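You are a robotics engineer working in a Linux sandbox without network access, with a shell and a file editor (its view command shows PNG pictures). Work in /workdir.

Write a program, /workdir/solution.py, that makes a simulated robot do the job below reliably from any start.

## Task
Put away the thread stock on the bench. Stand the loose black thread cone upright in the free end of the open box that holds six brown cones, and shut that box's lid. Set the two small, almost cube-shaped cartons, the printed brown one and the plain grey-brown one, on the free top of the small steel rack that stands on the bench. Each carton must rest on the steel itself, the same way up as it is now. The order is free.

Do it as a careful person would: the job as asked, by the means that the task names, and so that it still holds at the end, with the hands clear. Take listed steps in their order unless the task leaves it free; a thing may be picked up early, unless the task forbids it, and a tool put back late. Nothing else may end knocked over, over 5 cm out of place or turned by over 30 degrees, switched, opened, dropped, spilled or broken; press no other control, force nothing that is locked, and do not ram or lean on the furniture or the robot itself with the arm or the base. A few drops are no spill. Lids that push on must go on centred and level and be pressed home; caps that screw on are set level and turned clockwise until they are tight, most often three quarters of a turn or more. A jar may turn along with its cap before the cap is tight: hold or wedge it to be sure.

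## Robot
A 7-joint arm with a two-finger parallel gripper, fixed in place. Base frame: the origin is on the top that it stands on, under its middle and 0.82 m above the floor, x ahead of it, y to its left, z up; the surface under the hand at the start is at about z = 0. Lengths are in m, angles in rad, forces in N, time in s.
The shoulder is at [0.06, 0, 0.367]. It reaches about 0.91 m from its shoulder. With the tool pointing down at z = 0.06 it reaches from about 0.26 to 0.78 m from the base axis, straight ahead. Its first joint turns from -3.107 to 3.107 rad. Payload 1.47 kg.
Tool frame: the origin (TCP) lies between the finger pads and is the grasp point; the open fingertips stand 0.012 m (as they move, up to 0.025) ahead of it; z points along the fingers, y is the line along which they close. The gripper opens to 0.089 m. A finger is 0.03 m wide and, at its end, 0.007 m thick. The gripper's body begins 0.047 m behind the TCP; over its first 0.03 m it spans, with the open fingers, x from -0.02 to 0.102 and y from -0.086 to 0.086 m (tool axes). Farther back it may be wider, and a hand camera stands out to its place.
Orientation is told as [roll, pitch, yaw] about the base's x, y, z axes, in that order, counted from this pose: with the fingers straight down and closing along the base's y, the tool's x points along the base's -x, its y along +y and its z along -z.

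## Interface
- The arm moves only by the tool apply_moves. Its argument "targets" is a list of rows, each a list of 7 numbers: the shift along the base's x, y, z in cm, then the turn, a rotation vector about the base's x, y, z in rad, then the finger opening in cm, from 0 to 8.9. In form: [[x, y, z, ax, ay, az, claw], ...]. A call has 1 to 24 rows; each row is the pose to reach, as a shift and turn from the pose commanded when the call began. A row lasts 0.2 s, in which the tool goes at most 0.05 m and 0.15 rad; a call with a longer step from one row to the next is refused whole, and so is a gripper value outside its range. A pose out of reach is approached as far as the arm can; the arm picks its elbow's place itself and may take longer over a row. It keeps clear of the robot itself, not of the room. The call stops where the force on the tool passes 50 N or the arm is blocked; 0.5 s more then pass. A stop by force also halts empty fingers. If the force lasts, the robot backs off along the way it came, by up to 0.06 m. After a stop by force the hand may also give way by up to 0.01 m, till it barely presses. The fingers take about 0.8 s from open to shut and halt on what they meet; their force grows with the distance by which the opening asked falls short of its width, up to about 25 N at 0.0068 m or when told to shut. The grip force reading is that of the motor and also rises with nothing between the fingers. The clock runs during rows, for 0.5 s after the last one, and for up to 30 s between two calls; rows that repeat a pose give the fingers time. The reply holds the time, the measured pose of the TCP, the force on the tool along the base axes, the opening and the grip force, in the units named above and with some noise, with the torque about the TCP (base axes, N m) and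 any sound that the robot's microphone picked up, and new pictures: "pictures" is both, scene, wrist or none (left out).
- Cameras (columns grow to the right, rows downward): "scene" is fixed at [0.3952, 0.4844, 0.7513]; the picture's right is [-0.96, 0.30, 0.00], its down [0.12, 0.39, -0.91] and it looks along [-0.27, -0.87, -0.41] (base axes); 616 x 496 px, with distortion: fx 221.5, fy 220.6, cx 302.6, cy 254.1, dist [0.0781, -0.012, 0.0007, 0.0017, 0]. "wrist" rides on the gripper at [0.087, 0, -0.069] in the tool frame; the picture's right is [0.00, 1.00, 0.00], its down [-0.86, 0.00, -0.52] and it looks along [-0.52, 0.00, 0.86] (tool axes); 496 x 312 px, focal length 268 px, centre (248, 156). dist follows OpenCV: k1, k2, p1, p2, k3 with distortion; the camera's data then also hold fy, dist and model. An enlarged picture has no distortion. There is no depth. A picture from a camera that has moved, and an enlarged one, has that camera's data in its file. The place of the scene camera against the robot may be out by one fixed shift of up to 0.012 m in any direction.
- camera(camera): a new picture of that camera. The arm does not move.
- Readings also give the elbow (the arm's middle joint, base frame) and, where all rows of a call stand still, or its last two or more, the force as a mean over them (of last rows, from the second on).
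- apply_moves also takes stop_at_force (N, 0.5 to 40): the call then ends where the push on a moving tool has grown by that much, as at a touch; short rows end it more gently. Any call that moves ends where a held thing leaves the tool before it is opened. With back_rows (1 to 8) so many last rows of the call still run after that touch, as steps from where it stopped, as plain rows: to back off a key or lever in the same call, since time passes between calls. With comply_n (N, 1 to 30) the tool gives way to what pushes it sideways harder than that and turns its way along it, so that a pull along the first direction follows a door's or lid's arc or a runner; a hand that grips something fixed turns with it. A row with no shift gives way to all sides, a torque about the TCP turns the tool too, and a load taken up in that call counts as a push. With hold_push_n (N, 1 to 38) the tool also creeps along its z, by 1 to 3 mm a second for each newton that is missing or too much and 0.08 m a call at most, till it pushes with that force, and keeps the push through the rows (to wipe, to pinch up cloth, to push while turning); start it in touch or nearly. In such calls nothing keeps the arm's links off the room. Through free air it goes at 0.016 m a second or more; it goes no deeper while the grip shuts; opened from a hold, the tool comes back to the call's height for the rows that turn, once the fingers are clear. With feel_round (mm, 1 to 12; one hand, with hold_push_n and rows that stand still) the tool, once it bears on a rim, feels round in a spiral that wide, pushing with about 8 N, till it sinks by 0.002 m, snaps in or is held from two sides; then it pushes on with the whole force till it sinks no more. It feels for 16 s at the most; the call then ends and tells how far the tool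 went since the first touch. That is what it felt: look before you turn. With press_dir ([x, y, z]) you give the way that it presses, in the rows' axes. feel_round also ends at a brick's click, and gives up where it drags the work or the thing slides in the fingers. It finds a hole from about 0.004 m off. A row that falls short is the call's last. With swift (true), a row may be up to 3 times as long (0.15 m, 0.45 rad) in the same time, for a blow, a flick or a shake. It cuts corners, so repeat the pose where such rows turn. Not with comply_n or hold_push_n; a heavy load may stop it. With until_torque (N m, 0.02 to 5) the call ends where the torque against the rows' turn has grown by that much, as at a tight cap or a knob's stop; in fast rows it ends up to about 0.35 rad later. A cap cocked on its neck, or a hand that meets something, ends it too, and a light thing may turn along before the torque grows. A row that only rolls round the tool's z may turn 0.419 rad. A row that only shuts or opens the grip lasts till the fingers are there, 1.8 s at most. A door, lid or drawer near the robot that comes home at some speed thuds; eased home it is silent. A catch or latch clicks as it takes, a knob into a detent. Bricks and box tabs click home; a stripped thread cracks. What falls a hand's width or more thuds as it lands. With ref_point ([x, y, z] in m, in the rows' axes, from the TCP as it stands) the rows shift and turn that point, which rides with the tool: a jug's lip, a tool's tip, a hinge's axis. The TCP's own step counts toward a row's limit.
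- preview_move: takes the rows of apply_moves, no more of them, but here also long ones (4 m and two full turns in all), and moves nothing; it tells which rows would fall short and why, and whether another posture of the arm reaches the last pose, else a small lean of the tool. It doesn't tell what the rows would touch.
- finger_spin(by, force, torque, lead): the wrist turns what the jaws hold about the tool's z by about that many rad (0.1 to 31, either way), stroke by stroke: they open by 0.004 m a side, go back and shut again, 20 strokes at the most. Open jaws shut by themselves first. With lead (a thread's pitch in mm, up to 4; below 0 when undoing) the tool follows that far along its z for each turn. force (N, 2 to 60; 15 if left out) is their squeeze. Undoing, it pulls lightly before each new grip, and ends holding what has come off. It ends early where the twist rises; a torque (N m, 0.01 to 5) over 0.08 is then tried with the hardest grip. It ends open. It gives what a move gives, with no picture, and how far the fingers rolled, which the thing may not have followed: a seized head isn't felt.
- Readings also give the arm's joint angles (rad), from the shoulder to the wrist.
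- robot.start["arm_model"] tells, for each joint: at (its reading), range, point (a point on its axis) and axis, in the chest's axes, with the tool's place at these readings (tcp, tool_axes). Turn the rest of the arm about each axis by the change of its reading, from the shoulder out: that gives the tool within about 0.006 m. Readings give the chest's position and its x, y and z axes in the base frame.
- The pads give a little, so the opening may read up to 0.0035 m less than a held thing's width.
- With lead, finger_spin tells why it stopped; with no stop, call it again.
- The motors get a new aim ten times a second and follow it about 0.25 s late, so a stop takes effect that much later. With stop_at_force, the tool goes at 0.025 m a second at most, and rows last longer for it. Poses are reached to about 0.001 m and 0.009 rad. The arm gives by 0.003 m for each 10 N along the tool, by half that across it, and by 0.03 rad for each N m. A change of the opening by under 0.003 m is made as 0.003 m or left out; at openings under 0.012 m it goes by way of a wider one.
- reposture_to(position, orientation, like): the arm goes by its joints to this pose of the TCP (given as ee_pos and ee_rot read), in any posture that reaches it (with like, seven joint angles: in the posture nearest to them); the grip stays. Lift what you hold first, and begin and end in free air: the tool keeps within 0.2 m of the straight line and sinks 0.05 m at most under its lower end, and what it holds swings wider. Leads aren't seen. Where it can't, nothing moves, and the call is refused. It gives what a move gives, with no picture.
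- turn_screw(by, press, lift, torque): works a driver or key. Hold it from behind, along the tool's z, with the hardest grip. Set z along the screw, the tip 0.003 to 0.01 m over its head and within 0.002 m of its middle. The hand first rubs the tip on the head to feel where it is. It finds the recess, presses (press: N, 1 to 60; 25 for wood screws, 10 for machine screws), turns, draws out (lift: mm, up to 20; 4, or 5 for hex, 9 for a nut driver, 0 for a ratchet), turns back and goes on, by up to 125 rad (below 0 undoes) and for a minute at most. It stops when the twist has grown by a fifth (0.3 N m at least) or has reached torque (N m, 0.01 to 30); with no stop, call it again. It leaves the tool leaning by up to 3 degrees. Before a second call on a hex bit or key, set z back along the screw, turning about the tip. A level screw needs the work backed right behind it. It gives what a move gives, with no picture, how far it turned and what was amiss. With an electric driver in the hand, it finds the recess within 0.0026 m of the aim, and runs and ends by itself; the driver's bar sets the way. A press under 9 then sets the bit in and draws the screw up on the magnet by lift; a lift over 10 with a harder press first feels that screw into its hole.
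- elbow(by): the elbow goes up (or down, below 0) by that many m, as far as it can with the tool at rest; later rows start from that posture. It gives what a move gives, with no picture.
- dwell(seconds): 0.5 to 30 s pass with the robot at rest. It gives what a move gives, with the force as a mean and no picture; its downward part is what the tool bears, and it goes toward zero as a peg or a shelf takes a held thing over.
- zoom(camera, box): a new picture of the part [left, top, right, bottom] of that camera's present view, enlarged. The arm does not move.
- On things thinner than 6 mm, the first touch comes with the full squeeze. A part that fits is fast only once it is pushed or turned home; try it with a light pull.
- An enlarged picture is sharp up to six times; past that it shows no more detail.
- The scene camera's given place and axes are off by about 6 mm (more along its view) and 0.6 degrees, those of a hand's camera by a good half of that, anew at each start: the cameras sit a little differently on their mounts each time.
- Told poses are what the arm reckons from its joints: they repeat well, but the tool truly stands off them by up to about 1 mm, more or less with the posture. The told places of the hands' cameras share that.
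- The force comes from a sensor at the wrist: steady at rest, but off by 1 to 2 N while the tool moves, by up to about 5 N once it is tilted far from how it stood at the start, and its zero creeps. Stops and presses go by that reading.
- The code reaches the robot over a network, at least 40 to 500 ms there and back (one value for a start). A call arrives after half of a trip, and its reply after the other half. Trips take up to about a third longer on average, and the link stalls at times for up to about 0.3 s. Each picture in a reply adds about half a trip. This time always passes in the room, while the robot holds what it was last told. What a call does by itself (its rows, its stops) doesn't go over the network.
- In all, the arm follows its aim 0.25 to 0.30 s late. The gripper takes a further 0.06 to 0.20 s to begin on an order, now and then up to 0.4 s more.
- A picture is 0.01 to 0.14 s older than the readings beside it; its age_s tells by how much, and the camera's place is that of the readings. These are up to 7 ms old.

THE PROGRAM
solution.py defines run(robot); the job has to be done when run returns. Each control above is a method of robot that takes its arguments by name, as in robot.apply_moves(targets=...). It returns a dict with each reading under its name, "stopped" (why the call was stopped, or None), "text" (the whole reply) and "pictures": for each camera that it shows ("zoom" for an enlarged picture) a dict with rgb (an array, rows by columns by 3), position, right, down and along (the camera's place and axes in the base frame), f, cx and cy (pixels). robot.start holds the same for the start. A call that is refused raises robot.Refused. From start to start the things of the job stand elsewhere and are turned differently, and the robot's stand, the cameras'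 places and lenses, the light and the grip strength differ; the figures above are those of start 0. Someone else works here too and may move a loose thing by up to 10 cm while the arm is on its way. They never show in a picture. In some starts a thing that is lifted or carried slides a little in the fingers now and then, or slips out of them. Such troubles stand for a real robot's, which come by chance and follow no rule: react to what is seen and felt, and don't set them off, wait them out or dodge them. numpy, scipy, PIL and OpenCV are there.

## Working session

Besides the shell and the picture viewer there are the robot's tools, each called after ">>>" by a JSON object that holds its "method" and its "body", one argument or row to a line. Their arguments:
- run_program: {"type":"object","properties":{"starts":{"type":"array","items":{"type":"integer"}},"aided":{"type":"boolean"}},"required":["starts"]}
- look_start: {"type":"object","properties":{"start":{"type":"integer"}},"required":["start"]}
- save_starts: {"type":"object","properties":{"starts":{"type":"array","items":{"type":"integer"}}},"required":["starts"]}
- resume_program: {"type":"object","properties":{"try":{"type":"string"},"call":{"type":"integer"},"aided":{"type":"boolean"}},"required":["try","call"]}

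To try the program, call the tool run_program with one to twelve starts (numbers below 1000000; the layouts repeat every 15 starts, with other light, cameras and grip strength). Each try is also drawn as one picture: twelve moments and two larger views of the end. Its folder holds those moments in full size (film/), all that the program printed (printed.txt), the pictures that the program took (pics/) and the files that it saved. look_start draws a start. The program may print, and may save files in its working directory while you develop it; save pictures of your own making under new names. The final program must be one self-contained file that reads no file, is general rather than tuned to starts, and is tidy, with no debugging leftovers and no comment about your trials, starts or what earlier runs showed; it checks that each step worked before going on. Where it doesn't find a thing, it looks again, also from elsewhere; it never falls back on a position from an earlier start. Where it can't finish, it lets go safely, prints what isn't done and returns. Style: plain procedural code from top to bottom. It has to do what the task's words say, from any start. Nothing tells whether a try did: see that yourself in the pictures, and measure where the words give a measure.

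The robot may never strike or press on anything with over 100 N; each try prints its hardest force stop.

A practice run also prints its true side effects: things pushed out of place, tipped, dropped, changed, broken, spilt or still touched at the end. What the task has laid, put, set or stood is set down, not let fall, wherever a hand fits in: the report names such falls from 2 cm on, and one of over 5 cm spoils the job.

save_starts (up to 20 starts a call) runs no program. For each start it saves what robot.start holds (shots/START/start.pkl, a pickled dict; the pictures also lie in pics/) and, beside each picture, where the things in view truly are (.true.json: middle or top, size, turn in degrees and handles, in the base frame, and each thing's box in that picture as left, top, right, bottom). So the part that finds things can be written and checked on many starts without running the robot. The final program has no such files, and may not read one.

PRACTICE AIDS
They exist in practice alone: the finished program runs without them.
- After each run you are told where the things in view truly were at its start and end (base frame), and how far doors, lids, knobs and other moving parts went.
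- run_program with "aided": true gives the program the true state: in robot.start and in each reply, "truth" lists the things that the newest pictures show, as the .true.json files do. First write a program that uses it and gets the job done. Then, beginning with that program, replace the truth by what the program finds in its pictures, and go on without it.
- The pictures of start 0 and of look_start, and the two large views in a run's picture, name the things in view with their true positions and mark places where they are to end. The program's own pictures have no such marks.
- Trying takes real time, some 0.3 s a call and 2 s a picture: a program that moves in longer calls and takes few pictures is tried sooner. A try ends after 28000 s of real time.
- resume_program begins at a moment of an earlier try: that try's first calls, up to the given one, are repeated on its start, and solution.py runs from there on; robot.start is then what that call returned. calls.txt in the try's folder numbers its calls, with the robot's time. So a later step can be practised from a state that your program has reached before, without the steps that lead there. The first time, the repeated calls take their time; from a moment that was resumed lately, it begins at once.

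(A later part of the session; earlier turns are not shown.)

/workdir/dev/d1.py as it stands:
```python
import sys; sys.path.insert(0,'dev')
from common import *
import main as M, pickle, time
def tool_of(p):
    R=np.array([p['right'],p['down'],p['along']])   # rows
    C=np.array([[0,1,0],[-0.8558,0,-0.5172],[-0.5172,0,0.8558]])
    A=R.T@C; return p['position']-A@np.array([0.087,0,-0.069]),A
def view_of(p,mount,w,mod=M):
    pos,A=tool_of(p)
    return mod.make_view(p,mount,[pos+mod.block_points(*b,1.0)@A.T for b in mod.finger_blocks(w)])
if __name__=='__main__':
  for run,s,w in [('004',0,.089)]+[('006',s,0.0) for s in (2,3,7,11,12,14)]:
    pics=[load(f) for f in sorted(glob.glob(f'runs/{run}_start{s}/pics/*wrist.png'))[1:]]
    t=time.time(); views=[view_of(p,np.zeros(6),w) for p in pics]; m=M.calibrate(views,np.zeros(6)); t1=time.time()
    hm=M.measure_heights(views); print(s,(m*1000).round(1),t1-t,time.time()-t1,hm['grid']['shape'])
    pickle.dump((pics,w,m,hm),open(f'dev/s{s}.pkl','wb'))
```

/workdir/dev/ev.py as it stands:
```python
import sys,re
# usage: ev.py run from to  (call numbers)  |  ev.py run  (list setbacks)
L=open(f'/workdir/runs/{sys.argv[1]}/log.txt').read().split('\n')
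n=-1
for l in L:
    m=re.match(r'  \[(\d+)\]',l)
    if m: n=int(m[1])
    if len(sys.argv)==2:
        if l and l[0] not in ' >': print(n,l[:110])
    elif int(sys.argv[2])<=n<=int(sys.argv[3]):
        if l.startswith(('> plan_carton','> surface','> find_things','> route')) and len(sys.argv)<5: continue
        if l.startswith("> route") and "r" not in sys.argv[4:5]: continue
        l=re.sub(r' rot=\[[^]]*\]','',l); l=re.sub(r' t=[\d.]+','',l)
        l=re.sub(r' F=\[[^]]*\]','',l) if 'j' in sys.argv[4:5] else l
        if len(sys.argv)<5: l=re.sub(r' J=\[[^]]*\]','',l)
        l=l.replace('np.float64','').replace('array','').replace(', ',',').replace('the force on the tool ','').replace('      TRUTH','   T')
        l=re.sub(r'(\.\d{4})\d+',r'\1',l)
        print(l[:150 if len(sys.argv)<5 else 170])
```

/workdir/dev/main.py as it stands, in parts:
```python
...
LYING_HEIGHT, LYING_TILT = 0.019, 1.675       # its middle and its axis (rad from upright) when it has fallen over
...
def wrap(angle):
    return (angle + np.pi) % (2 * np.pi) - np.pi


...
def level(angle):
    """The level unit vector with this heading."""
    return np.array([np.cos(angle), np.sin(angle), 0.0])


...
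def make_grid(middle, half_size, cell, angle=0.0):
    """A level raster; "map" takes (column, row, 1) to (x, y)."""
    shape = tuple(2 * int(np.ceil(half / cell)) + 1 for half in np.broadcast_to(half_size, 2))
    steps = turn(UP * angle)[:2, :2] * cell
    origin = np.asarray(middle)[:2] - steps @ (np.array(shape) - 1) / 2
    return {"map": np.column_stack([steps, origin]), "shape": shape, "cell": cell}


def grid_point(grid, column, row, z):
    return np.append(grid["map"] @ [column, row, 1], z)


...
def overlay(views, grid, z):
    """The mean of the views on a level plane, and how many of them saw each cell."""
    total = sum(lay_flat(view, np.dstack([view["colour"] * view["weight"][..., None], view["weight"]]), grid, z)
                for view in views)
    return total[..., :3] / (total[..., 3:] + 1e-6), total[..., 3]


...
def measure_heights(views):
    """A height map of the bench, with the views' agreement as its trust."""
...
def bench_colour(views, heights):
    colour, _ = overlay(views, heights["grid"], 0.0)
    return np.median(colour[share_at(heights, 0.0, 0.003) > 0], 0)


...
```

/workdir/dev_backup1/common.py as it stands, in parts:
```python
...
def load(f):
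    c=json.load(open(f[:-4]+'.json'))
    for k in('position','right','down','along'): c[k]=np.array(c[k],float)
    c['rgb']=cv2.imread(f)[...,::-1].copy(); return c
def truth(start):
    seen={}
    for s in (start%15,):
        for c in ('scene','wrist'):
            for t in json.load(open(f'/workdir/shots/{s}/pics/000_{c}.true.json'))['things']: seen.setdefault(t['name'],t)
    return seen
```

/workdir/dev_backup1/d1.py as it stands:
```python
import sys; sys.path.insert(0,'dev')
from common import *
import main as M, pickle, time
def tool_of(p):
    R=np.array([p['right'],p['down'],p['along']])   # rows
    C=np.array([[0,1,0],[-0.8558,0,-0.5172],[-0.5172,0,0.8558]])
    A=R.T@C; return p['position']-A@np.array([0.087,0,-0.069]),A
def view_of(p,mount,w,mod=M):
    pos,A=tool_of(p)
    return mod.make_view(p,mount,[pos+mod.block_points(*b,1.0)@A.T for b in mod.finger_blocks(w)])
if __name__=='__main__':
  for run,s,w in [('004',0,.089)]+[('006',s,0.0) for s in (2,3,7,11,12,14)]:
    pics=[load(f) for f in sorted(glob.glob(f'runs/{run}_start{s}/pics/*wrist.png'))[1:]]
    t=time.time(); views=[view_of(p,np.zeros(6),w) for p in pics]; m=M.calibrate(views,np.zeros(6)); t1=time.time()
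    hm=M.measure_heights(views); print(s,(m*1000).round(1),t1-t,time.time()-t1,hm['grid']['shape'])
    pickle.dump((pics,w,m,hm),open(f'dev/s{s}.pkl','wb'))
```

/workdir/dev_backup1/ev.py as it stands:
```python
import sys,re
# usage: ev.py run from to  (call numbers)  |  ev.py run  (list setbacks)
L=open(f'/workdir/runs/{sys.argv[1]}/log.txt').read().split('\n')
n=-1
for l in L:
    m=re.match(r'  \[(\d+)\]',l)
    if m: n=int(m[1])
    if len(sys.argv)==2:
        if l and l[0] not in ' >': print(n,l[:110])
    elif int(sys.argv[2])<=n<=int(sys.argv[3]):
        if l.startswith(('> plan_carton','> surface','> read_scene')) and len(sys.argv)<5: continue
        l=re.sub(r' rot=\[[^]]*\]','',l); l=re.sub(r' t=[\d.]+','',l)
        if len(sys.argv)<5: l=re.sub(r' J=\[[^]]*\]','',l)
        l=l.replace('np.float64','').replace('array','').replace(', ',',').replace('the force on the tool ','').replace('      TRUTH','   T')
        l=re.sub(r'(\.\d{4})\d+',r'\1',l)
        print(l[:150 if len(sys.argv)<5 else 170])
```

```bash
cd /workdir; python3 dev/ev.py 015_start30 226 305 j | cut -c1-140 | grep -v "^> find\|confirm"; python3 dev/ev.py 015_start33 10 22 j
```

```text
  [226] pos=[0.521,-0.0187,0.4124] w=0.0 g=19.0 J=[1.435,-0.377,-1.108,1.974,2.414,-0.808,-2.484]  
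  [227] pos=[0.5209,-0.0187,0.4124] w=0.0 g=18.8 J=[1.435,-0.377,-1.108,1.974,2.414,-0.808,-2.484]  
  [228] pos=[0.5207,-0.0485,0.4126] w=0.0 g=19.4 J=[1.389,-0.386,-1.115,1.976,2.391,-0.812,-2.459]  
  [229] pos=[0.5206,-0.0484,0.4127] w=0.0 g=18.8 J=[1.414,-0.407,-1.122,1.979,2.36,-0.827,-2.433]  
  [230] pos=[0.5207,-0.0484,0.4127] w=0.0 g=19.0 J=[1.438,-0.429,-1.127,1.983,2.325,-0.843,-2.405]  
  [231] pos=[0.5206,-0.0484,0.4126] w=0.0 g=18.7 J=[1.456,-0.447,-1.129,1.988,2.299,-0.855,-2.382]  
  [232] pos=[0.5205,-0.0483,0.4126] w=0.0 g=19.0 J=[1.485,-0.48,-1.131,1.995,2.253,-0.88,-2.346]  
  [233] pos=[0.5206,-0.0484,0.4126] w=0.0 g=18.9 J=[1.485,-0.478,-1.131,1.997,2.253,-0.878,-2.346]  
  [234] pos=[0.5207,-0.0483,0.4127] w=0.0 g=18.8 J=[1.504,-0.499,-1.133,2.0,2.225,-0.895,-2.325]  
  [235] pos=[0.5206,-0.0484,0.4126] w=0.0 g=18.9 J=[1.346,-0.346,-1.107,1.963,2.456,-0.789,-2.513]  
  [236] pos=[0.5206,-0.0483,0.4125] w=0.0 g=18.6 J=[1.379,-0.374,-1.115,1.97,2.412,-0.805,-2.477]  
  [237] pos=[0.5205,-0.0484,0.4125] w=0.0 g=19.2 J=[1.401,-0.394,-1.122,1.974,2.381,-0.819,-2.45]  
  [238] pos=[0.5165,-0.0708,0.4132] w=0.0 g=18.8 J=[1.375,-0.405,-1.134,1.969,2.372,-0.838,-2.443]  
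  [239] pos=[0.5164,-0.0708,0.4133] w=0.0 g=18.9 J=[1.41,-0.44,-1.138,1.977,2.318,-0.862,-2.402]  
  [240] pos=[0.5163,-0.0709,0.4133] w=0.0 g=18.5 J=[1.431,-0.463,-1.14,1.983,2.286,-0.878,-2.374]  
  [241] pos=[0.5164,-0.0706,0.4133] w=0.0 g=18.9 J=[1.447,-0.48,-1.14,1.986,2.262,-0.89,-2.354]  
  [242] pos=[0.5164,-0.0708,0.4132] w=0.0 g=18.7 J=[1.464,-0.499,-1.14,1.99,2.236,-0.906,-2.334]  
  [243] pos=[0.5101,-0.1,0.413] w=0.0 g=19.2 J=[1.407,-0.513,-1.136,1.997,2.218,-0.916,-2.316]  
  [244] pos=[0.51,-0.0996,0.4135] w=0.0 g=18.9 J=[1.257,-0.365,-1.114,1.963,2.435,-0.812,-2.492]  
  [245] pos=[0.5097,-0.0998,0.4131] w=0.0 g=18.9 J=[1.283,-0.387,-1.121,1.969,2.4,-0.827,-2.464]  
  [246] pos=[0.5098,-0.0997,0.4132] w=0.0 g=18.8 J=[1.306,-0.408,-1.124,1.974,2.367,-0.84,-2.435]  
  [247] pos=[0.5098,-0.0996,0.4132] w=0.0 g=18.9 J=[1.346,-0.449,-1.129,1.983,2.307,-0.869,-2.386]  
  [248] pos=[0.5024,-0.1299,0.4126] w=0.0 g=18.5 J=[1.316,-0.468,-1.154,1.97,2.295,-0.892,-2.389]  
  [249] pos=[0.5025,-0.1294,0.4128] w=0.0 g=18.6 J=[1.333,-0.485,-1.154,1.974,2.271,-0.906,-2.368]  
  [250] pos=[0.5023,-0.1302,0.4127] w=0.0 g=18.7 J=[1.349,-0.508,-1.154,1.979,2.241,-0.922,-2.347]  
  [251] pos=[0.5024,-0.1303,0.4127] w=0.0 g=18.6 J=[1.361,-0.522,-1.154,1.983,2.222,-0.932,-2.334]  
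  [252] pos=[0.5022,-0.1303,0.4127] w=0.0 g=18.8 J=[1.374,-0.539,-1.152,1.986,2.199,-0.946,-2.316]  
  [253] pos=[0.4915,-0.1567,0.4134] w=0.0 g=18.8 J=[1.325,-0.55,-1.152,1.984,2.19,-0.967,-2.302]  
  [254] pos=[0.4911,-0.1569,0.413] w=0.0 g=18.1 J=[1.189,-0.398,-1.145,1.955,2.396,-0.855,-2.466]  
  [255] pos=[0.4913,-0.1565,0.4129] w=0.0 g=19.2 J=[1.211,-0.421,-1.15,1.958,2.365,-0.871,-2.44]  
  [256] pos=[0.4912,-0.1562,0.413] w=0.0 g=18.7 J=[1.236,-0.445,-1.15,1.965,2.327,-0.888,-2.409]  
  [257] pos=[0.4912,-0.1563,0.413] w=0.0 g=19.0 J=[1.272,-0.487,-1.152,1.974,2.271,-0.918,-2.363]  
  [258] pos=[0.4913,-0.1563,0.413] w=0.0 g=18.4 J=[1.271,-0.485,-1.15,1.974,2.271,-0.918,-2.363]  
> plan_cone (5.0s) ((0.0037),'[ 0.6129 -0.0565  0.068 ] head=-15 lean=-0.00 roll=-0.16')
  [259] pos=[0.4913,-0.1563,0.4129] w=0.0532 g=0.1 J=[1.271,-0.485,-1.15,1.974,2.271,-0.916,-2.363]  
  [260] pos=[0.4914,-0.1561,0.413] w=0.0532 g=0.0 J=[1.29,-0.506,-1.15,1.979,2.244,-0.932,-2.342]  
  [261] pos=[0.4912,-0.1563,0.413] w=0.0532 g=0.1 J=[1.304,-0.524,-1.15,1.983,2.222,-0.946,-2.323]  
  [262] pos=[0.4914,-0.1562,0.413] w=0.0532 g=0.0 J=[1.318,-0.543,-1.15,1.986,2.199,-0.96,-2.307]  
  [263] pos=[0.4912,-0.1562,0.4129] w=0.0532 g=0.0 J=[1.333,-0.564,-1.148,1.991,2.171,-0.977,-2.286]  
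  [264] pos=[0.5175,-0.1405,0.3733] w=0.0532 g=0.2 J=[1.66,-0.579,-1.447,1.873,2.206,-1.012,-2.316]  
  [265] pos=[0.5175,-0.1404,0.3735] w=0.0532 g=0.1 J=[1.662,-0.611,-1.426,1.88,2.169,-1.033,-2.29]  
  [266] pos=[0.5176,-0.1403,0.3732] w=0.0532 g=0.0 J=[1.669,-0.639,-1.412,1.885,2.138,-1.056,-2.269]  
  [267] pos=[0.5174,-0.1403,0.3732] w=0.0532 g=0.0 J=[1.674,-0.661,-1.398,1.89,2.112,-1.073,-2.251]  
  [268] pos=[0.5175,-0.1402,0.3731] w=0.0532 g=0.1 J=[1.677,-0.682,-1.386,1.894,2.091,-1.089,-2.238]  
  [269] pos=[0.5504,-0.1157,0.3221] w=0.0532 g=0.0 J=[2.033,-0.824,-1.637,1.681,2.079,-1.211,-2.279]  
  [270] pos=[0.5503,-0.1155,0.3221] w=0.0532 g=0.1 J=[2.028,-0.857,-1.606,1.688,2.04,-1.237,-2.257]  
  [271] pos=[0.5504,-0.1155,0.3222] w=0.0532 g=0.1 J=[2.026,-0.883,-1.581,1.691,2.012,-1.258,-2.243]  
  [272] pos=[0.5504,-0.1155,0.322] w=0.0532 g=0.2 J=[2.026,-0.904,-1.564,1.695,1.991,-1.276,-2.232]  
  [273] pos=[0.5503,-0.1155,0.3221] w=0.0532 g=0.1 J=[2.025,-0.923,-1.546,1.698,1.97,-1.292,-2.222]  
  [274] pos=[0.5823,-0.0885,0.2694] w=0.0532 g=0.1 J=[2.316,-1.093,-1.698,1.395,1.958,-1.417,-2.318]  
  [275] pos=[0.5821,-0.0888,0.2695] w=0.0532 g=0.0 J=[2.311,-1.117,-1.665,1.401,1.927,-1.438,-2.306]  
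  [276] pos=[0.5821,-0.0888,0.2698] w=0.0532 g=0.0 J=[2.309,-1.141,-1.637,1.403,1.899,-1.459,-2.297]  
  [277] pos=[0.5821,-0.0888,0.2699] w=0.0536 g=0.0 J=[2.306,-1.164,-1.609,1.405,1.869,-1.482,-2.286]  
  [278] pos=[0.5821,-0.0888,0.2697] w=0.0532 g=0.0 J=[2.307,-1.164,-1.609,1.405,1.871,-1.48,-2.286]  
  [279] pos=[0.613,-0.0564,0.2168] w=0.0532 g=0.1 J=[2.676,-1.33,-1.735,0.848,1.862,-1.611,-2.515]  
  [280] pos=[0.613,-0.0563,0.217] w=0.0532 g=0.0 J=[2.672,-1.328,-1.735,0.855,1.861,-1.609,-2.51]  
  [281] pos=[0.6131,-0.0563,0.2171] w=0.0532 g=0.1 J=[2.67,-1.353,-1.682,0.855,1.81,-1.632,-2.505]  
  [282] pos=[0.6131,-0.0562,0.2171] w=0.0532 g=0.0 J=[2.67,-1.353,-1.682,0.855,1.81,-1.632,-2.505]  
  [283] pos=[0.6131,-0.0562,0.2171] w=0.0532 g=0.1 J=[2.67,-1.353,-1.682,0.855,1.81,-1.632,-2.505]  
  [284] pos=[0.6131,-0.0562,0.2171] w=0.0532 g=0.0 J=[2.67,-1.353,-1.682,0.855,1.81,-1.632,-2.505]  
  [285] pos=[0.6129,-0.0572,0.1372] w=0.0532 g=0.1 J=[2.62,-1.463,-1.717,0.97,1.744,-1.513,-2.447]  
  [286] pos=[0.613,-0.0571,0.1376] w=0.0532 g=0.1 J=[2.62,-1.463,-1.716,0.97,1.744,-1.513,-2.447]  
  [287] pos=[0.6142,-0.0572,0.0682] w=0.0532 g=0.2 J=[2.642,-1.574,-1.752,0.929,1.679,-1.426,-2.461]  
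  [288] pos=[0.6143,-0.0569,0.0681] w=0.0371 g=28.1 J=[2.649,-1.573,-1.754,0.923,1.676,-1.429,-2.459]  
  [289] pos=[0.6142,-0.057,0.1885] w=0.0371 g=27.8 J=[2.648,-1.415,-1.642,0.899,1.738,-1.613,-2.478]  
   T thread cone ([0.614,-0.057,0.162],-152.0,0,None)
  [290] pos=[0.6145,-0.0568,0.2287] w=0.0371 g=28.1 J=[2.695,-1.358,-1.639,0.796,1.772,-1.674,-2.529]  
   T thread cone ([0.614,-0.056,0.202],-152.0,0,None)
  [291] pos=[0.6144,-0.0571,0.2282] w=0.0371 g=27.7 J=[2.695,-1.358,-1.639,0.798,1.772,-1.672,-2.529]  
  [292] pos=[0.6144,-0.0571,0.2283] w=0.0371 g=27.9 J=[2.695,-1.358,-1.639,0.798,1.772,-1.672,-2.529]  
  [293] pos=[0.6144,-0.0571,0.2283] w=0.0371 g=27.3 J=[2.695,-1.358,-1.639,0.798,1.772,-1.672,-2.529]  
  [294] pos=[0.6144,-0.0571,0.2283] w=0.0371 g=27.5 J=[2.695,-1.358,-1.639,0.798,1.772,-1.672,-2.529]  
  [295] pos=[0.581,-0.113,0.2291] w=0.0371 g=28.3 J=[2.419,-1.323,-1.621,1.126,1.819,-1.632,-2.845]  
   T thread cone ([0.58,-0.113,0.202],-131.0,1,None)
  [296] pos=[0.5812,-0.1128,0.229] w=0.0371 g=27.5 J=[2.421,-1.323,-1.621,1.124,1.819,-1.632,-2.845]  
  [297] pos=[0.5812,-0.1129,0.2289] w=0.0371 g=28.1 J=[2.419,-1.344,-1.588,1.127,1.787,-1.651,-2.838]  
  [298] pos=[0.5811,-0.1128,0.229] w=0.0371 g=27.9 J=[2.419,-1.344,-1.59,1.127,1.787,-1.651,-2.838]  
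  [299] pos=[0.5811,-0.1128,0.229] w=0.0371 g=27.6 J=[2.419,-1.344,-1.59,1.127,1.787,-1.651,-2.838]  
  [300] pos=[0.5545,-0.1458,0.2283] w=0.0371 g=27.4 J=[2.26,-1.354,-1.543,1.302,1.772,-1.653,-3.063]  
   T thread cone ([0.554,-0.146,0.201],-117.0,0,None)
black cone: the arm fell short
  [301] pos=[0.5532,-0.1449,0.2479] w=0.0371 g=28.4 J=[2.26,-1.306,-1.55,1.293,1.815,-1.655,-3.06]  
   T thread cone ([0.553,-0.145,0.221],-118.0,1,None)
  [302] pos=[0.5532,-0.145,0.2478] w=0.0371 g=27.2 J=[2.26,-1.306,-1.55,1.293,1.815,-1.655,-3.06]  
  [303] pos=[0.5532,-0.145,0.2478] w=0.0371 g=28.6 J=[2.26,-1.306,-1.55,1.293,1.815,-1.655,-3.06]  
  [304] pos=[0.5532,-0.145,0.2478] w=0.0371 g=27.9 J=[2.26,-1.306,-1.55,1.293,1.815,-1.655,-3.06]  
  [305] pos=[0.5532,-0.145,0.2479] w=0.0371 g=27.6 J=[2.26,-1.306,-1.55,1.293,1.815,-1.655,-3.06]  
  [10] pos=[0.3215,0.3287,0.55] w=0.0 g=20.2 J=[1.115,-0.096,0.019,1.545,-0.393,1.773,1.742]  
  [11] pos=[0.3215,0.3287,0.5501] w=0.0 g=19.6 J=[1.114,-0.096,0.021,1.545,-0.393,1.773,1.742]  
  [12] pos=[0.2181,0.3892,0.5498] w=0.0 g=20.3 J=[1.225,-0.096,0.183,1.545,-0.38,1.77,1.733]  
  [13] pos=[0.2185,0.389,0.5499] w=0.0 g=19.7 J=[1.223,-0.096,0.182,1.545,-0.38,1.77,1.733]  
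  [14] pos=[0.1031,0.4181,0.5499] w=0.0 g=20.4 J=[1.332,-0.099,0.344,1.545,-0.367,1.763,1.719]  
  [15] pos=[0.1033,0.4181,0.55] w=0.0 g=19.8 J=[1.74,-0.093,-0.03,1.541,-0.401,1.777,1.749]  
  [16] pos=[0.1033,0.418,0.5501] w=0.0 g=19.7 J=[1.737,-0.093,-0.028,1.541,-0.401,1.777,1.749]  
  [17] pos=[-0.0155,0.4135,0.5499] w=0.0 g=19.9 J=[3.063,-0.168,-0.939,1.529,-0.529,1.84,1.85]  
  [18] pos=[-0.0152,0.4135,0.5499] w=0.0 g=20.5 J=[3.063,-0.168,-0.939,1.529,-0.529,1.84,1.852]  
  [19] pos=[-0.0101,0.3858,0.5497] w=0.0 g=20.3 J=[2.601,-0.246,-0.56,1.614,-0.368,1.794,1.18]  
  [20] pos=[-0.0101,0.3859,0.5495] w=0.0 g=20.3 J=[2.602,-0.244,-0.564,1.614,-0.365,1.794,1.169]  
black cone: the arm fell short
  [21] pos=[-0.01,0.386,0.5496] w=0.0 g=19.9 J=[2.602,-0.244,-0.564,1.614,-0.365,1.794,1.169]  
  [22] pos=[0.0331,0.3912,0.5492] w=0.0 g=20.6 J=[2.529,-0.253,-0.586,1.618,-0.38,1.796,1.194]  
```

```bash
cd /workdir; ls runs/015_start33/ runs/015_start33/film | head -40; sed -n 15,30p runs/015_start33/calls.txt | cut -c1-260; python3 - <<'E'
import pickle
s=pickle.load(open('shots/3/start.pkl','rb'))
print(s.keys()); 
import pprint; pprint.pprint(s['arm_model'])
for k in range(15):
    try:
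        s=pickle.load(open(f'shots/{k}/start.pkl','rb')); print(k,s['pictures']['scene']['position'],s['ee_pos'])
    except Exception as e: print(k,e)
E
```

```text
runs/015_start33/:
calls.txt
film
film.png
log.txt
pics
printed.txt
solution.py

runs/015_start33/film:
00_0s.png
01_23s.png
02_45s.png
03_64s.png
04_84s.png
05_109s.png
06_130s.png
07_163s.png
08_191s.png
09_254s.png
10_340s.png
11_385s.png
15 33.5 s reposture_to
16 34.6 s apply_moves
17 38.2 s apply_moves
18 39.6 s apply_moves
19 43.0 s apply_moves
20 44.8 s apply_moves
21 46.1 s apply_moves
22 48.9 s apply_moves
23 50.9 s reposture_to
24 53.2 s apply_moves
25 54.9 s reposture_to
26 57.4 s apply_moves
27 60.0 s apply_moves
28 61.8 s reposture_to
29 64.3 s apply_moves
30 66.8 s apply_moves
dict_keys(['stopped', 'text', 't', 'ee_pos', 'ee_rot', 'force', 'torque', 'grip_width', 'grip_force', 'joint angles', 'elbow', 'chest position', 'chest axes', 'pictures', 'arm_model'])
{'at': [0.88331, -0.36093, 0.12287, 1.70571, 0.04468, 1.79437, -2.13279],
 'axis': [[0.0, 0.0, 1.0],
          [-0.7728, 0.6347, 0.0],
          [-0.2241, -0.2729, 0.9356],
          [-0.8397, 0.5413, -0.0433],
          [0.5202, 0.8248, 0.2215],
          [-0.8459, 0.5334, 0.0002],
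          [-0.0003, 0.0, -1.0]],
 'point': [[0.06, 0.0, 0.0],
           [0.06, 0.0, 0.0],
           [-0.0057, -0.08, 0.2742],
           [0.0203, -0.0382, 0.2926],
           [0.1864, 0.2316, 0.4439],
           [0.1864, 0.2316, 0.4439],
           [0.2269, 0.2959, 0.3469]],
 'range': [[-3.05433, 3.05433],
           [-2.02458, 2.05949],
           [-3.05433, 3.05433],
           [-0.05236, 3.15905],
           [-3.05433, 3.05433],
           [-1.65806, 3.10669],
           [-3.05433, 3.05433]],
 'slides': [False, False, False, False, False, False, False],
 'tcp': [0.2269, 0.2959, 0.1971],
 'tool_axes': [[-1.0, 0.0006, 0.0003],
               [0.0006, 1.0, 0.0],
               [-0.0003, 0.0, -1.0]]}
0 [0.3952 0.4844 0.7513] [0.3963, -0.1477, 0.5646]
1 [0.3997 0.4837 0.5912] [0.3114, -0.0756, 0.4909]
2 [0.3983 0.484  0.7508] [0.0986, -0.4614, 0.4883]
3 [0.2203 0.6401 0.7437] [0.227, 0.2958, 0.5642]
4 [0.2138 0.6433 0.7432] [-0.0036, 0.4026, 0.5171]
5 [0.3915 0.4854 0.5926] [0.462, -0.1851, 0.5577]
6 [0.3931 0.641  0.7447] [-0.0695, 0.3743, 0.4821]
7 [0.3985 0.4849 0.589 ] [0.3861, 0.0639, 0.5441]
8 [0.3925 0.485  0.5924] [0.2468, -0.362, 0.5798]
9 [0.4028 0.6339 0.5912] [0.3169, -0.2159, 0.5826]
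10 [0.3957 0.4873 0.7467] [0.4247, -0.1638, 0.5468]
11 [0.3944 0.4867 0.7479] [0.2435, -0.3058, 0.4816]
12 [0.3976 0.4837 0.5916] [0.2955, -0.2931, 0.537]
13 [0.4014 0.6333 0.5926] [0.3944, -0.1939, 0.5748]
14 [0.3941 0.485  0.5908] [0.3866, -0.3019, 0.4998]
```

View /workdir/runs/015_start33/film.png

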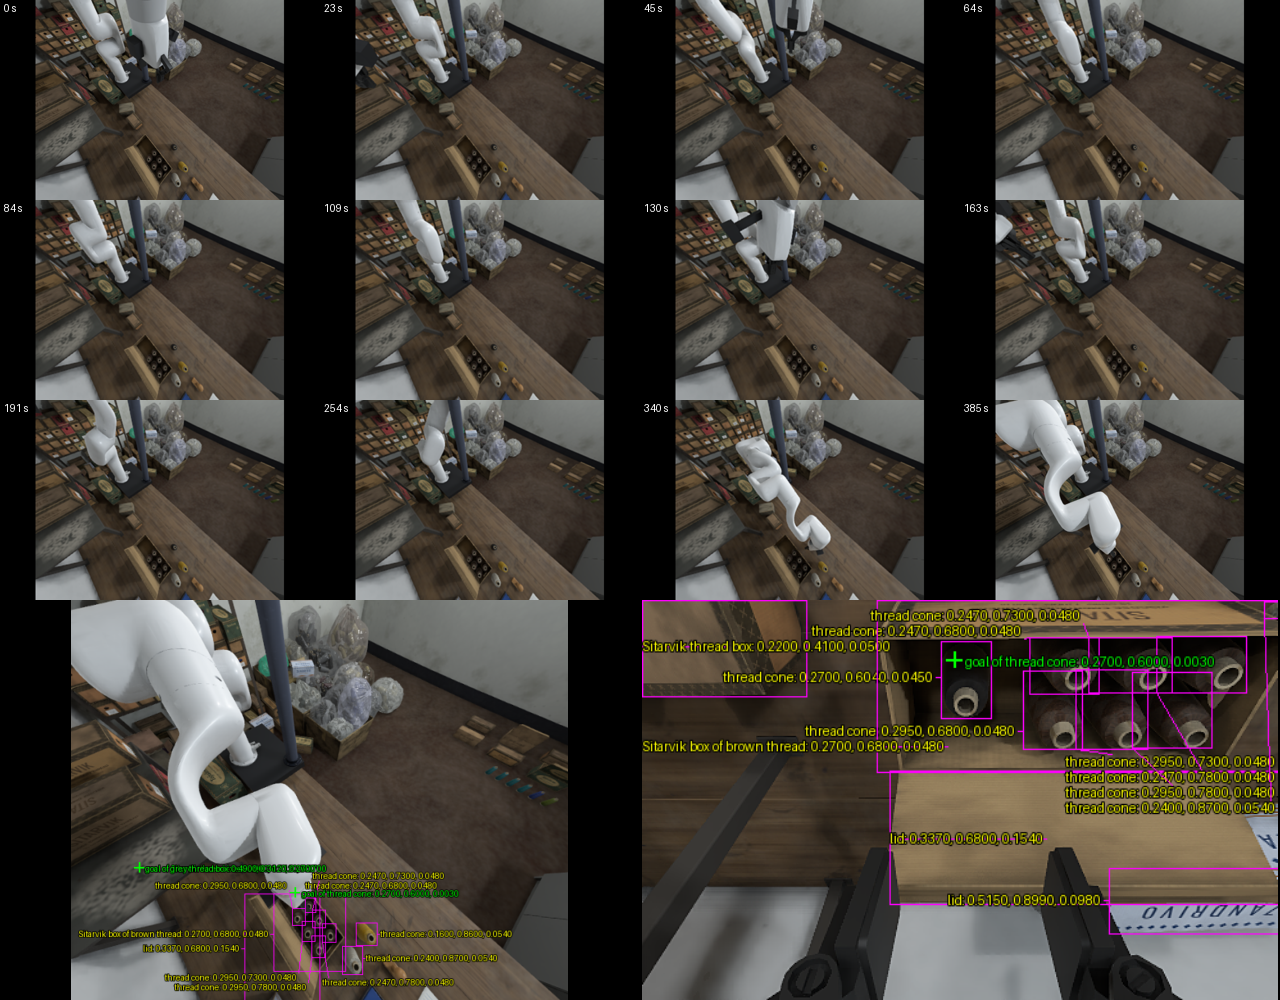

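```bash
cd /workdir; python3 dev/ev.py 015_start37 100 123 j | cut -c1-150 | grep -v "confirm"; grep -n "plan_cone\|TRUTH thread" runs/015_start37/log.txt runs/015_start31/log.txt| cut -c1-170 | head -40; grep -h "find_things" runs/015_start3[017]/log.txt | grep -o "'black cone': {[^}]*}" | cut -c1-150 | head -30
```

```text
  [100] pos=[0.2706,0.289,0.4555] w=0.0 g=22.6 J=[0.813,-0.562,0.093,2.236,0.061,1.283,-0.054]  
  [101] pos=[0.3328,0.2326,0.4557] w=0.0 g=22.5 J=[0.724,-0.574,-0.016,2.253,-0.003,1.257,0.0]  
  [102] pos=[0.3325,0.2328,0.4553] w=0.0 g=23.0 J=[0.724,-0.574,-0.014,2.253,-0.005,1.257,0.0]  
  [103] pos=[0.3783,0.1639,0.4565] w=0.0 g=22.6 J=[0.6,-0.562,-0.091,2.234,-0.059,1.283,0.054]  
  [104] pos=[0.378,0.1642,0.4563] w=0.0 g=22.3 J=[0.6,-0.562,-0.089,2.234,-0.059,1.283,0.056]  
  [105] pos=[0.2001,0.233,0.4439] w=0.0 g=22.9 J=[0.902,-1.044,0.077,2.58,0.089,1.244,-0.087]  
  [106] pos=[0.2007,0.2333,0.4441] w=0.0 g=22.5 J=[0.902,-1.04,0.075,2.578,0.089,1.246,-0.087]  
  [107] pos=[0.1251,0.2671,0.4435] w=0.0 g=22.9 J=[1.08,-1.065,0.141,2.592,0.194,1.234,-0.19]  
  [108] pos=[0.1251,0.2669,0.4438] w=0.0 g=22.4 J=[1.08,-1.065,0.14,2.59,0.195,1.236,-0.188]  
  [109] pos=[0.0421,0.2725,0.4443] w=0.0 g=23.0 J=[1.25,-1.066,0.211,2.566,0.284,1.286,-0.279]  
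  [110] pos=[0.0422,0.2726,0.4444] w=0.0 g=22.4 J=[1.41,-1.044,0.124,2.573,0.171,1.255,-0.164]  
  [111] pos=[0.0423,0.2725,0.4445] w=0.0 g=22.5 J=[1.408,-1.045,0.126,2.573,0.171,1.257,-0.164]  
  [112] pos=[0.0621,0.3557,0.4573] w=0.0 g=22.9 J=[1.316,-0.56,0.182,2.215,0.113,1.318,-0.112]  
  [113] pos=[0.062,0.3556,0.4571] w=0.0 g=22.7 J=[1.316,-0.562,0.182,2.217,0.113,1.314,-0.112]  
  [114] pos=[0.1452,0.3464,0.457] w=0.0 g=22.3 J=[1.216,-0.555,0.082,2.224,0.052,1.299,-0.047]  
  [115] pos=[0.1447,0.3466,0.457] w=0.0 g=22.6 J=[1.216,-0.555,0.084,2.224,0.052,1.299,-0.047]  
  [116] pos=[0.2216,0.3161,0.4578] w=0.0 g=22.4 J=[1.093,-0.555,0.002,2.22,0.005,1.307,-0.003]  
  [117] pos=[0.2218,0.3162,0.4573] w=0.0 g=22.7 J=[1.093,-0.553,0.002,2.22,0.005,1.307,-0.003]  
> find_things (3.8s) (12,([-0.0009, 0.0021, 0.0039,-0.0006,-0.004 ,-0.0002]),{'box': {'score': 0.7189,'top': ([0.269 ,0.1772,0.097 ]),'angle': (1.5682
> plan_cone_rescue (0.7s) ('[0.0535 0.2408 0.0345] head=-171 lean=0.35 roll=1.70',(-1.3249))
  [118] pos=[0.2218,0.3162,0.4573] w=0.0644 g=0.1 J=[1.093,-0.553,0.002,2.222,0.005,1.306,-0.003]  
  [119] pos=[0.0981,0.3355,0.3165] w=0.0644 g=0.1 J=[1.41,-0.497,0.143,2.557,-0.134,1.021,-0.597]  
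  [120] pos=[-0.0161,0.3106,0.1752] w=0.0644 g=0.0 J=[1.609,-0.147,0.382,2.691,-0.436,0.728,-0.96]  
  [121] pos=[-0.0161,0.3106,0.175] w=0.0644 g=0.1 J=[1.96,-0.134,0.026,2.686,-0.506,0.75,-0.906]  
  [122] pos=[-0.0068,0.2725,0.1752] w=0.0644 g=0.0 J=[2.73,-0.347,-0.744,2.789,-0.768,0.892,-0.695]  
black cone: the arm fell short
  [123] pos=[-0.0073,0.2728,0.2742] w=0.0644 g=0.1 J=[2.866,-0.696,-0.716,2.648,-0.745,1.367,-0.705]  
runs/015_start37/log.txt:2:      TRUTH thread cone ([0.12, 0.25, 0.042], -180.0, 0, None)
runs/015_start37/log.txt:122:      TRUTH thread cone ([0.059, 0.241, 0.019], 64.0, 96, None)
runs/015_start37/log.txt:169:> plan_cone_rescue (0.7s) ('[0.0535 0.2408 0.0345] head=-171 lean=0.35 roll=1.70', np.float64(-1.3249999999999986))
runs/015_start37/log.txt:232:> plan_cone_rescue (0.7s) ('[0.1525 0.1073 0.0309] head=108 lean=-1.15 roll=1.03', np.float64(0.5250000000000001))
runs/015_start37/log.txt:292:> plan_cone_rescue (0.8s) ('[ 0.091  -0.1237  0.0309] head=-132 lean=-1.15 roll=-0.98', np.float64(0.5250000000000001))
runs/015_start37/log.txt:356:> plan_cone_rescue (0.7s) ('[-0.0095  0.1148  0.0351] head=93 lean=0.45 roll=-0.49', np.float64(0.4500000000000015))
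runs/015_start37/log.txt:433:> plan_cone_rescue (0.7s) ('[0.139  0.0068 0.0323] head=96 lean=-1.05 roll=1.59', np.float64(0.6250000000000002))
runs/015_start31/log.txt:2:      TRUTH thread cone ([0.6, -0.12, 0.042], 90.0, 0, None)
runs/015_start31/log.txt:120:      TRUTH thread cone ([0.628, -0.066, 0.019], 164.0, 96, None)
runs/015_start31/log.txt:172:> plan_cone_rescue (0.7s) ('[ 0.6305 -0.0602  0.0345] head=63 lean=0.35 roll=1.20', np.float64(-1.3249999999999986))
runs/015_start31/log.txt:179:      TRUTH thread cone ([0.628, -0.064, 0.019], 164.0, 96, None)
runs/015_start31/log.txt:181:      TRUTH thread cone ([0.628, -0.065, 0.139], 163.0, 95, None)
runs/015_start31/log.txt:182:> plan_cone_parking (1.1s) [ 0.602  -0.0582  0.0398] head=0 lean=-1.32 roll=0.11
runs/015_start31/log.txt:185:      TRUTH thread cone ([0.618, -0.058, 0.116], 27.0, 1, None)
runs/015_start31/log.txt:187:      TRUTH thread cone ([0.617, -0.058, 0.115], 27.0, 0, None)
runs/015_start31/log.txt:189:      TRUTH thread cone ([0.618, -0.058, 0.054], 27.0, 0, None)
runs/015_start31/log.txt:191:      TRUTH thread cone ([0.617, -0.058, 0.049], 27.0, 0, None)
runs/015_start31/log.txt:193:      TRUTH thread cone ([0.617, -0.058, 0.042], 27.0, 0, None)
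runs/015_start31/log.txt:216:> plan_cone (4.8s) (np.float64(0.0065), '[ 0.6176 -0.0577  0.068 ] head=0 lean=-0.00 roll=0.10')
runs/015_start31/log.txt:227:      TRUTH thread cone ([0.617, -0.058, 0.042], 27.0, 1, None)
runs/015_start31/log.txt:229:      TRUTH thread cone ([0.617, -0.058, 0.162], 27.0, 1, None)
runs/015_start31/log.txt:232:      TRUTH thread cone ([0.617, -0.057, 0.202], 27.0, 1, None)
runs/015_start31/log.txt:234:      TRUTH thread cone ([0.456, -0.271, 0.201], 117.0, 1, None)
runs/015_start31/log.txt:236:      TRUTH thread cone ([0.457, -0.27, 0.195], 117.0, 1, None)
runs/015_start31/log.txt:240:      TRUTH thread cone ([0.456, -0.27, 0.18], 117.0, 1, None)
runs/015_start31/log.txt:242:      TRUTH thread cone ([0.456, -0.27, 0.118], 117.0, 1, None)
runs/015_start31/log.txt:244:      TRUTH thread cone ([0.456, -0.27, 0.054], 117.0, 1, None)
runs/015_start31/log.txt:246:      TRUTH thread cone ([0.456, -0.27, 0.045], 117.0, 1, None)
runs/015_start31/log.txt:248:      TRUTH thread cone ([0.456, -0.27, 0.045], 117.0, 0, None)
'black cone': {'top': array([ 0.5496, -0.1186,  0.083 ]), 'score': np.float32(1.1687441)}
'black cone': {'score': 0.699863612651825, 'top': array([ 0.5211, -0.1711,  0.038 ]), 'angle': np.float64(4.136430327226561)}
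'black cone': {'score': 0.7512537240982056, 'top': array([ 0.4965, -0.1038,  0.038 ]), 'angle': np.float64(3.246312408709453)}
'black cone': {'top': array([ 0.6129, -0.0565,  0.083 ]), 'score': np.float32(1.305591)}
'black cone': {'top': array([ 0.6126, -0.0543,  0.083 ]), 'score': np.float32(1.101129)}
'black cone': {'top': array([ 0.6134, -0.0544,  0.083 ]), 'score': np.float32(1.0980774)}
'black cone': {'top': array([ 0.6121, -0.0531,  0.083 ]), 'score': np.float32(1.1213161)}
'black cone': {'top': array([ 0.612 , -0.0536,  0.083 ]), 'score': np.float32(1.191443)}
'black cone': {'top': array([ 0.6124, -0.0525,  0.083 ]), 'score': np.float32(1.1248724)}
'black cone': {'top': array([ 0.6122, -0.053 ,  0.083 ]), 'score': np.float32(1.1563411)}
'black cone': {'top': array([ 0.6005, -0.1187,  0.083 ]), 'score': np.float32(1.0418096)}
'black cone': {'score': 0.6238825917243958, 'top': array([ 0.6305, -0.0602,  0.038 ]), 'angle': np.float64(1.0995574287564276)}
'black cone': {'top': array([ 0.6176, -0.0577,  0.083 ]), 'score': np.float32(1.0739015)}
'black cone': {'top': array([0.121 , 0.2498, 0.083 ]), 'score': np.float32(0.86863947)}
'black cone': {'score': 0.5358790755271912, 'top': array([0.0535, 0.2408, 0.038 ]), 'angle': np.float64(3.2986722862692828)}
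'black cone': {'score': 0.6076450943946838, 'top': array([0.1525, 0.1073, 0.038 ]), 'angle': np.float64(5.026548245743669)}
'black cone': {'score': 0.6629475355148315, 'top': array([ 0.091 , -0.1237,  0.038 ]), 'angle': np.float64(0.8377580409572782)}
'black cone': {'score': 0.583528995513916, 'top': array([-0.0095,  0.1148,  0.038 ]), 'angle': np.float64(4.76474885794452)}
'black cone': {'score': 0.5653113722801208, 'top': array([0.139 , 0.0068, 0.038 ]), 'angle': np.float64(4.817108735504349)}
```

```bash
cd /workdir; cat > dev/d13.py <<'E'
import sys,re; sys.path.insert(0,'dev')
from d2 import *
np.set_printoptions(precision=3,suppress=True,linewidth=200)
def groups(run):
    """(last call number, n views, mount) for each find_things"""
    n=-1; out=[]
    for l in open(f'runs/{run}/log.txt'):
        m=re.match(r'  \[(\d+)\]',l)
        if m: n=int(m[1])
        if l.startswith('> find_things'):
            k=re.search(r'\((\d+), array\(\[([^]]*)\]',l); out.append((n,int(k[1]),np.array([float(x) for x in k[2].split(',')])))
    return out
def views_of(run,k):
    n,c,m=groups(run)[k]
    allf=sorted(glob.glob(f'runs/{run}/pics/*wrist.png'),key=lambda f:int(os.path.basename(f).split('_')[0]))
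    calls=[l.split() for l in open(f'runs/{run}/calls.txt')]
    return n,c,m,allf
if __name__=='__main__':
  for run in ('015_start30','015_start31','015_start37'):
    print(run,[(a,b) for a,b,_ in groups(run)][:8]); print([int(os.path.basename(f).split('_')[0]) for f in views_of(run,0)[3]][:75])
E
python3 dev/d13.py
```

```text
015_start30 [(38, 14), (66, 20), (110, 12), (138, 6), (258, 6), (551, 12), (888, 12), (1199, 12)]
[0, 3, 6, 9, 12, 15, 19, 21, 28, 31, 35, 37, 41, 44, 48, 56, 67, 78, 93, 95, 98, 115, 125, 134, 137, 140, 142, 146, 151, 153, 156, 158, 161, 182, 186, 188, 191, 194, 196, 221, 239, 245, 271, 298, 324, 351, 353, 463, 465, 467, 473, 499, 525, 550, 568, 570, 576, 602, 627, 654, 656, 765, 768, 770, 776, 802, 827, 853, 878, 896, 921, 946, 972, 998, 1001]
015_start31 [(50, 18), (82, 24), (122, 12), (147, 6)]
[0, 6, 8, 11, 15, 17, 21, 23, 27, 30, 36, 39, 43, 45, 49, 51, 55, 58, 62, 78, 89, 100, 114, 116, 119, 134, 146, 152, 155, 158, 160, 162, 164, 167, 169, 171, 174, 192, 194, 197, 199, 201, 203, 207, 209, 217, 226]
015_start37 [(58, 20), (79, 26), (117, 12), (164, 12), (208, 12), (256, 12), (317, 12), (381, 12)]
[0, 9, 11, 14, 18, 20, 24, 26, 30, 33, 36, 44, 47, 50, 54, 56, 60, 63, 66, 70, 74, 87, 89, 93, 95, 98, 100, 120, 122, 124, 126, 129, 131, 133, 135, 139, 141, 143, 145, 173, 175, 177, 180, 182, 185, 191, 193, 195, 198, 200, 203, 226, 228, 231, 233, 235, 237, 240, 242, 245, 247, 249, 251, 269, 271, 274, 276, 278, 280, 289, 292, 295, 302, 304, 306]
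```

```bash
cd /workdir; cat > dev/d14.py <<'E'
import sys,re; sys.path.insert(0,'dev')
from d13 import *
def files(run): return sorted(glob.glob(f'runs/{run}/pics/*wrist.png'),key=lambda f:int(os.path.basename(f).split('_')[0]))
def mk():
    S=[]
    for run,nb,lo,hi,c,a in (('015_start30',21,21,33,(.522,-.174),-123),('015_start30',21,33,39,(.497,-.105),-179),('015_start31',25,25,37,(.628,-.066),63),('015_start37',27,27,39,(.059,.241),189)):
        m=groups(run)[0][2]; F=files(run)
        sv=[view_of(load(f),m,0.0) for f in F[1:nb]]; bench=M.bench_colour(sv,M.measure_heights(sv))
        S.append(([view_of(load(f),m,0.0) for f in F[lo:hi]],bench,np.array([*c,0.019]),np.radians(a)))
    v0,m,hm=get(3); F=files('009_start3')
    for lo,hi in ((225,243),(285,330)):
        S.append(([view_of(load(f),m,0.0) for f in F if lo<=int(os.path.basename(f).split('_')[0])<=hi],M.bench_colour(v0,hm),np.array([.137,.765,.019]),np.radians(226)))
    pickle.dump(S,open('dev/lying.pkl','wb'))
if not os.path.exists('dev/lying.pkl'): mk()
S=pickle.load(open('dev/lying.pkl','rb'))
if __name__=='__main__':
    cols=[]
    for views,bench,c,a in S:
        g=M.make_grid(c,0.06,0.0005,a); col,seen=M.overlay(views,g,0.019); d=bench-col
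        G=lambda x:cv2.cvtColor(np.clip(x*255,0,255).astype(np.uint8),cv2.COLOR_GRAY2BGR)
        o=[rgb(col,2),G(d@[.25,2.5,0]),G(0.5-d[...,0]*0.6)]
        for k in o: cv2.drawMarker(k,(120,120),(0,255,0),cv2.MARKER_CROSS,8)
        cols.append(np.vstack(o))
    cv2.imwrite('v/a.png',np.hstack(cols))
E
python3 dev/d14.py
```

```text
(no output)
```

View /workdir/v/a.png

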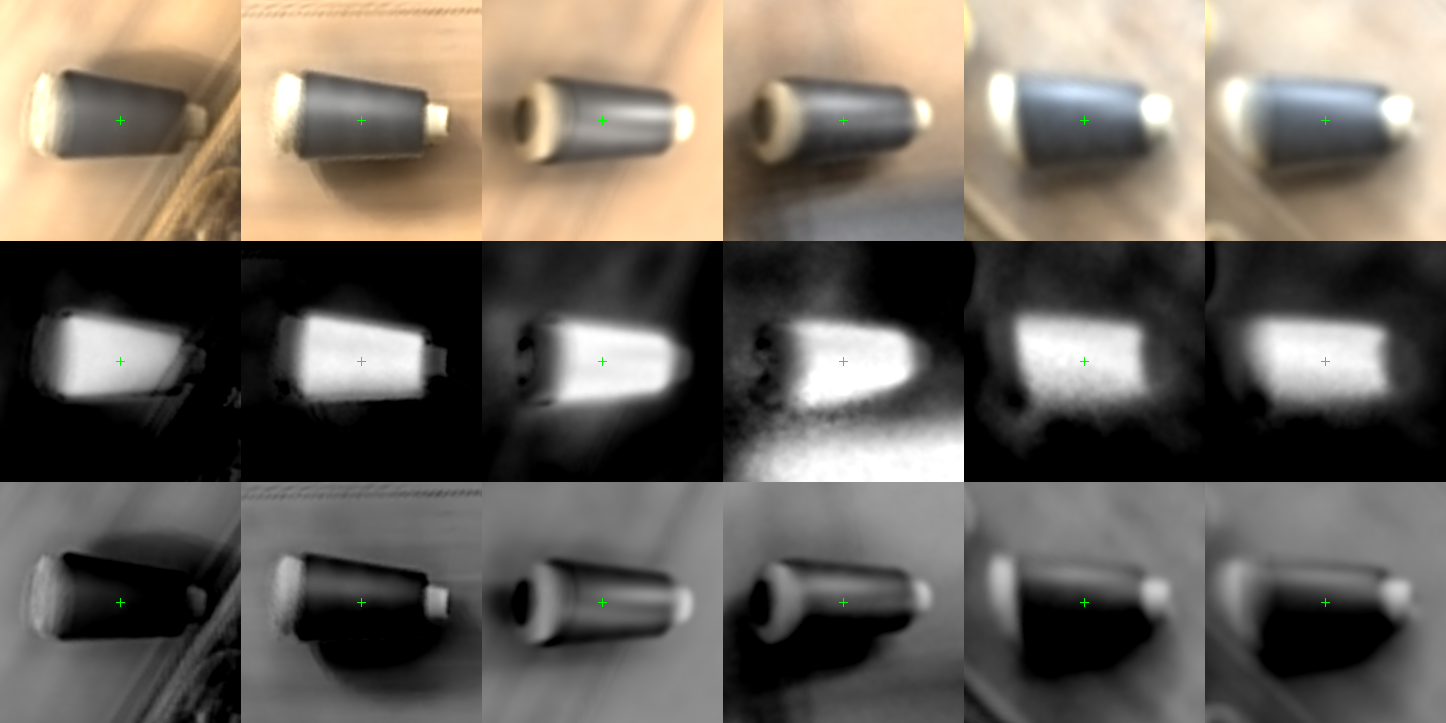

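```bash
cd /workdir; cat > dev/d15.py <<'E'
import sys; sys.path.insert(0,'dev')
from d14 import *
from main import *
def scores(views,bench,near,W=(0.25,2.5,0.0),lo=0.25,sp=0.4,bw=0.008,wl=0.0):
    grid = make_grid(near, 0.24, 0.001)
    colour, seen = overlay(views, grid, LYING_HEIGHT)
    black = np.float32(np.clip(((bench - colour) @ W-lo)/sp, 0, 1) * (seen > 0.05))
    light=np.float32(np.clip(colour[...,0]-bench[0],-0.6,0.3)*(seen>0.05))
    offsets = np.dstack(np.meshgrid(*[np.arange(-50, 51) * grid["cell"]] * 2)); out=[]
    A=np.radians(np.arange(0, 360, 4))
    for angle in A:
        along, across = offsets @ level(angle)[:2], abs(offsets @ level(angle + np.pi / 2)[:2])
        beyond = np.maximum(abs(along-0.002) - 0.029, across - 0.0185 + 0.1 * along)
        body, border = beyond < 0, (beyond >= 0) & (beyond < bw)
        fit=cv2.filter2D(black, -1, np.float32(body / body.sum() - border / border.sum()))
        ends=((abs(along-0.036)<0.004)&(across<0.006))*3.0+((abs(along+0.032)<0.003)&(across<0.018))
        out.append(fit+wl*cv2.filter2D(light,-1,np.float32(ends/ends.sum()-body/body.sum())))
    return grid,A,np.array(out)
neg=[]
for s in (0,3,7,11):
    v,m,hm=get(s); neg.append((v,M.bench_colour(v,hm),np.array(truth(s)['thread cone']['centre']),s))
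for kw in ({},{'wl':0.3},{'wl':0.3,'bw':0.005},{'wl':0.6,'bw':0.005}):
    print(kw)
    for views,bench,c,a in S:
        g,A,sc=scores(views,bench,c,**kw); yy,xx=np.mgrid[:sc.shape[1],:sc.shape[2]]; d=np.hypot(xx-240,yy-240)
        near=np.where(d<20,sc,-1); ok=abs(wrap(A-a))<1.0
        k,r,cc=np.unravel_index(np.argmax(near*ok[:,None,None]),sc.shape); far=np.where(d>40,sc,-1); k2,r2,c2=np.unravel_index(np.argmax(far),sc.shape)
        print('  true %.2f flipped %.2f elsewhere %.2f'%(sc[k,r,cc],near[~ok].max(),far.max()),grid_point(g,c2,r2,0)[:2],'err',cc-240,r-240,round(np.degrees(wrap(A[k]-a))))
    for v,b,c,s in neg:
        g,A,sc=scores(v,b,c,**kw); print('  standing',s,round(np.where(d<25,sc,-1).max(),2),round(np.where(d>40,sc,-1).max(),2),end='')
    print()
E
python3 dev/d15.py
```

```text
{}
  true 0.83 flipped 0.72 elsewhere 0.72 [ 0.762 -0.344] err 0 4 3
  true 0.81 flipped 0.72 elsewhere 0.36 [ 0.678 -0.241] err 2 2 3
  true 0.75 flipped 0.68 elsewhere 0.47 [ 0.821 -0.252] err 2 4 1
  true 0.70 flipped 0.62 elsewhere 0.59 [0.255 0.479] err -3 0 -1
  true 0.68 flipped 0.68 elsewhere 0.69 [0.376 0.966] err 0 3 -2
  true 0.71 flipped 0.67 elsewhere 0.46 [0.308 0.955] err -1 1 2
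  standing 0 0.61 0.48  standing 3 0.69 0.47  standing 7 0.46 0.5  standing 11 0.55 0.48
{'wl': 0.3}
  true 0.90 flipped 0.83 elsewhere 0.73 [ 0.762 -0.267] err 1 5 3
  true 0.94 flipped 0.86 elsewhere 0.32 [ 0.679 -0.242] err 1 2 3
  true 0.91 flipped 0.79 elsewhere 0.46 [ 0.82  -0.252] err 2 4 1
  true 0.83 flipped 0.73 elsewhere 0.49 [0.093 0.146] err -3 0 -1
  true 0.81 flipped 0.79 elsewhere 0.69 [0.376 0.965] err 1 4 -2
  true 0.81 flipped 0.74 elsewhere 0.56 [0.308 0.955] err 0 2 -2
  standing 0 0.73 0.48  standing 3 0.79 0.54  standing 7 0.49 0.49  standing 11 0.65 0.47
{'wl': 0.3, 'bw': 0.005}
  true 0.86 flipped 0.77 elsewhere 0.70 [ 0.762 -0.266] err 1 5 3
  true 0.85 flipped 0.77 elsewhere 0.29 [ 0.675 -0.238] err 1 2 3
  true 0.79 flipped 0.72 elsewhere 0.44 [ 0.819 -0.252] err 2 4 1
  true 0.72 flipped 0.69 elsewhere 0.47 [0.093 0.146] err -3 0 -1
  true 0.68 flipped 0.68 elsewhere 0.68 [0.376 0.968] err 0 5 -2
  true 0.70 flipped 0.66 elsewhere 0.53 [0.309 0.955] err -1 1 2
  standing 0 0.71 0.46  standing 3 0.76 0.52  standing 7 0.48 0.47  standing 11 0.64 0.46
{'wl': 0.6, 'bw': 0.005}
  true 0.94 flipped 0.88 elsewhere 0.74 [ 0.762 -0.266] err 1 5 3
  true 0.99 flipped 0.91 elsewhere 0.27 [ 0.675 -0.238] err 0 2 3
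  true 0.95 flipped 0.83 elsewhere 0.44 [ 0.811 -0.252] err 2 4 1
  true 0.84 flipped 0.80 elsewhere 0.57 [0.093 0.146] err -4 0 -1
  true 0.82 flipped 0.79 elsewhere 0.69 [0.376 0.967] err 0 6 -2
  true 0.81 flipped 0.75 elsewhere 0.64 [0.309 0.955] err -1 2 -2
  standing 0 0.83 0.47  standing 3 0.87 0.59  standing 7 0.53 0.48  standing 11 0.74 0.46
```

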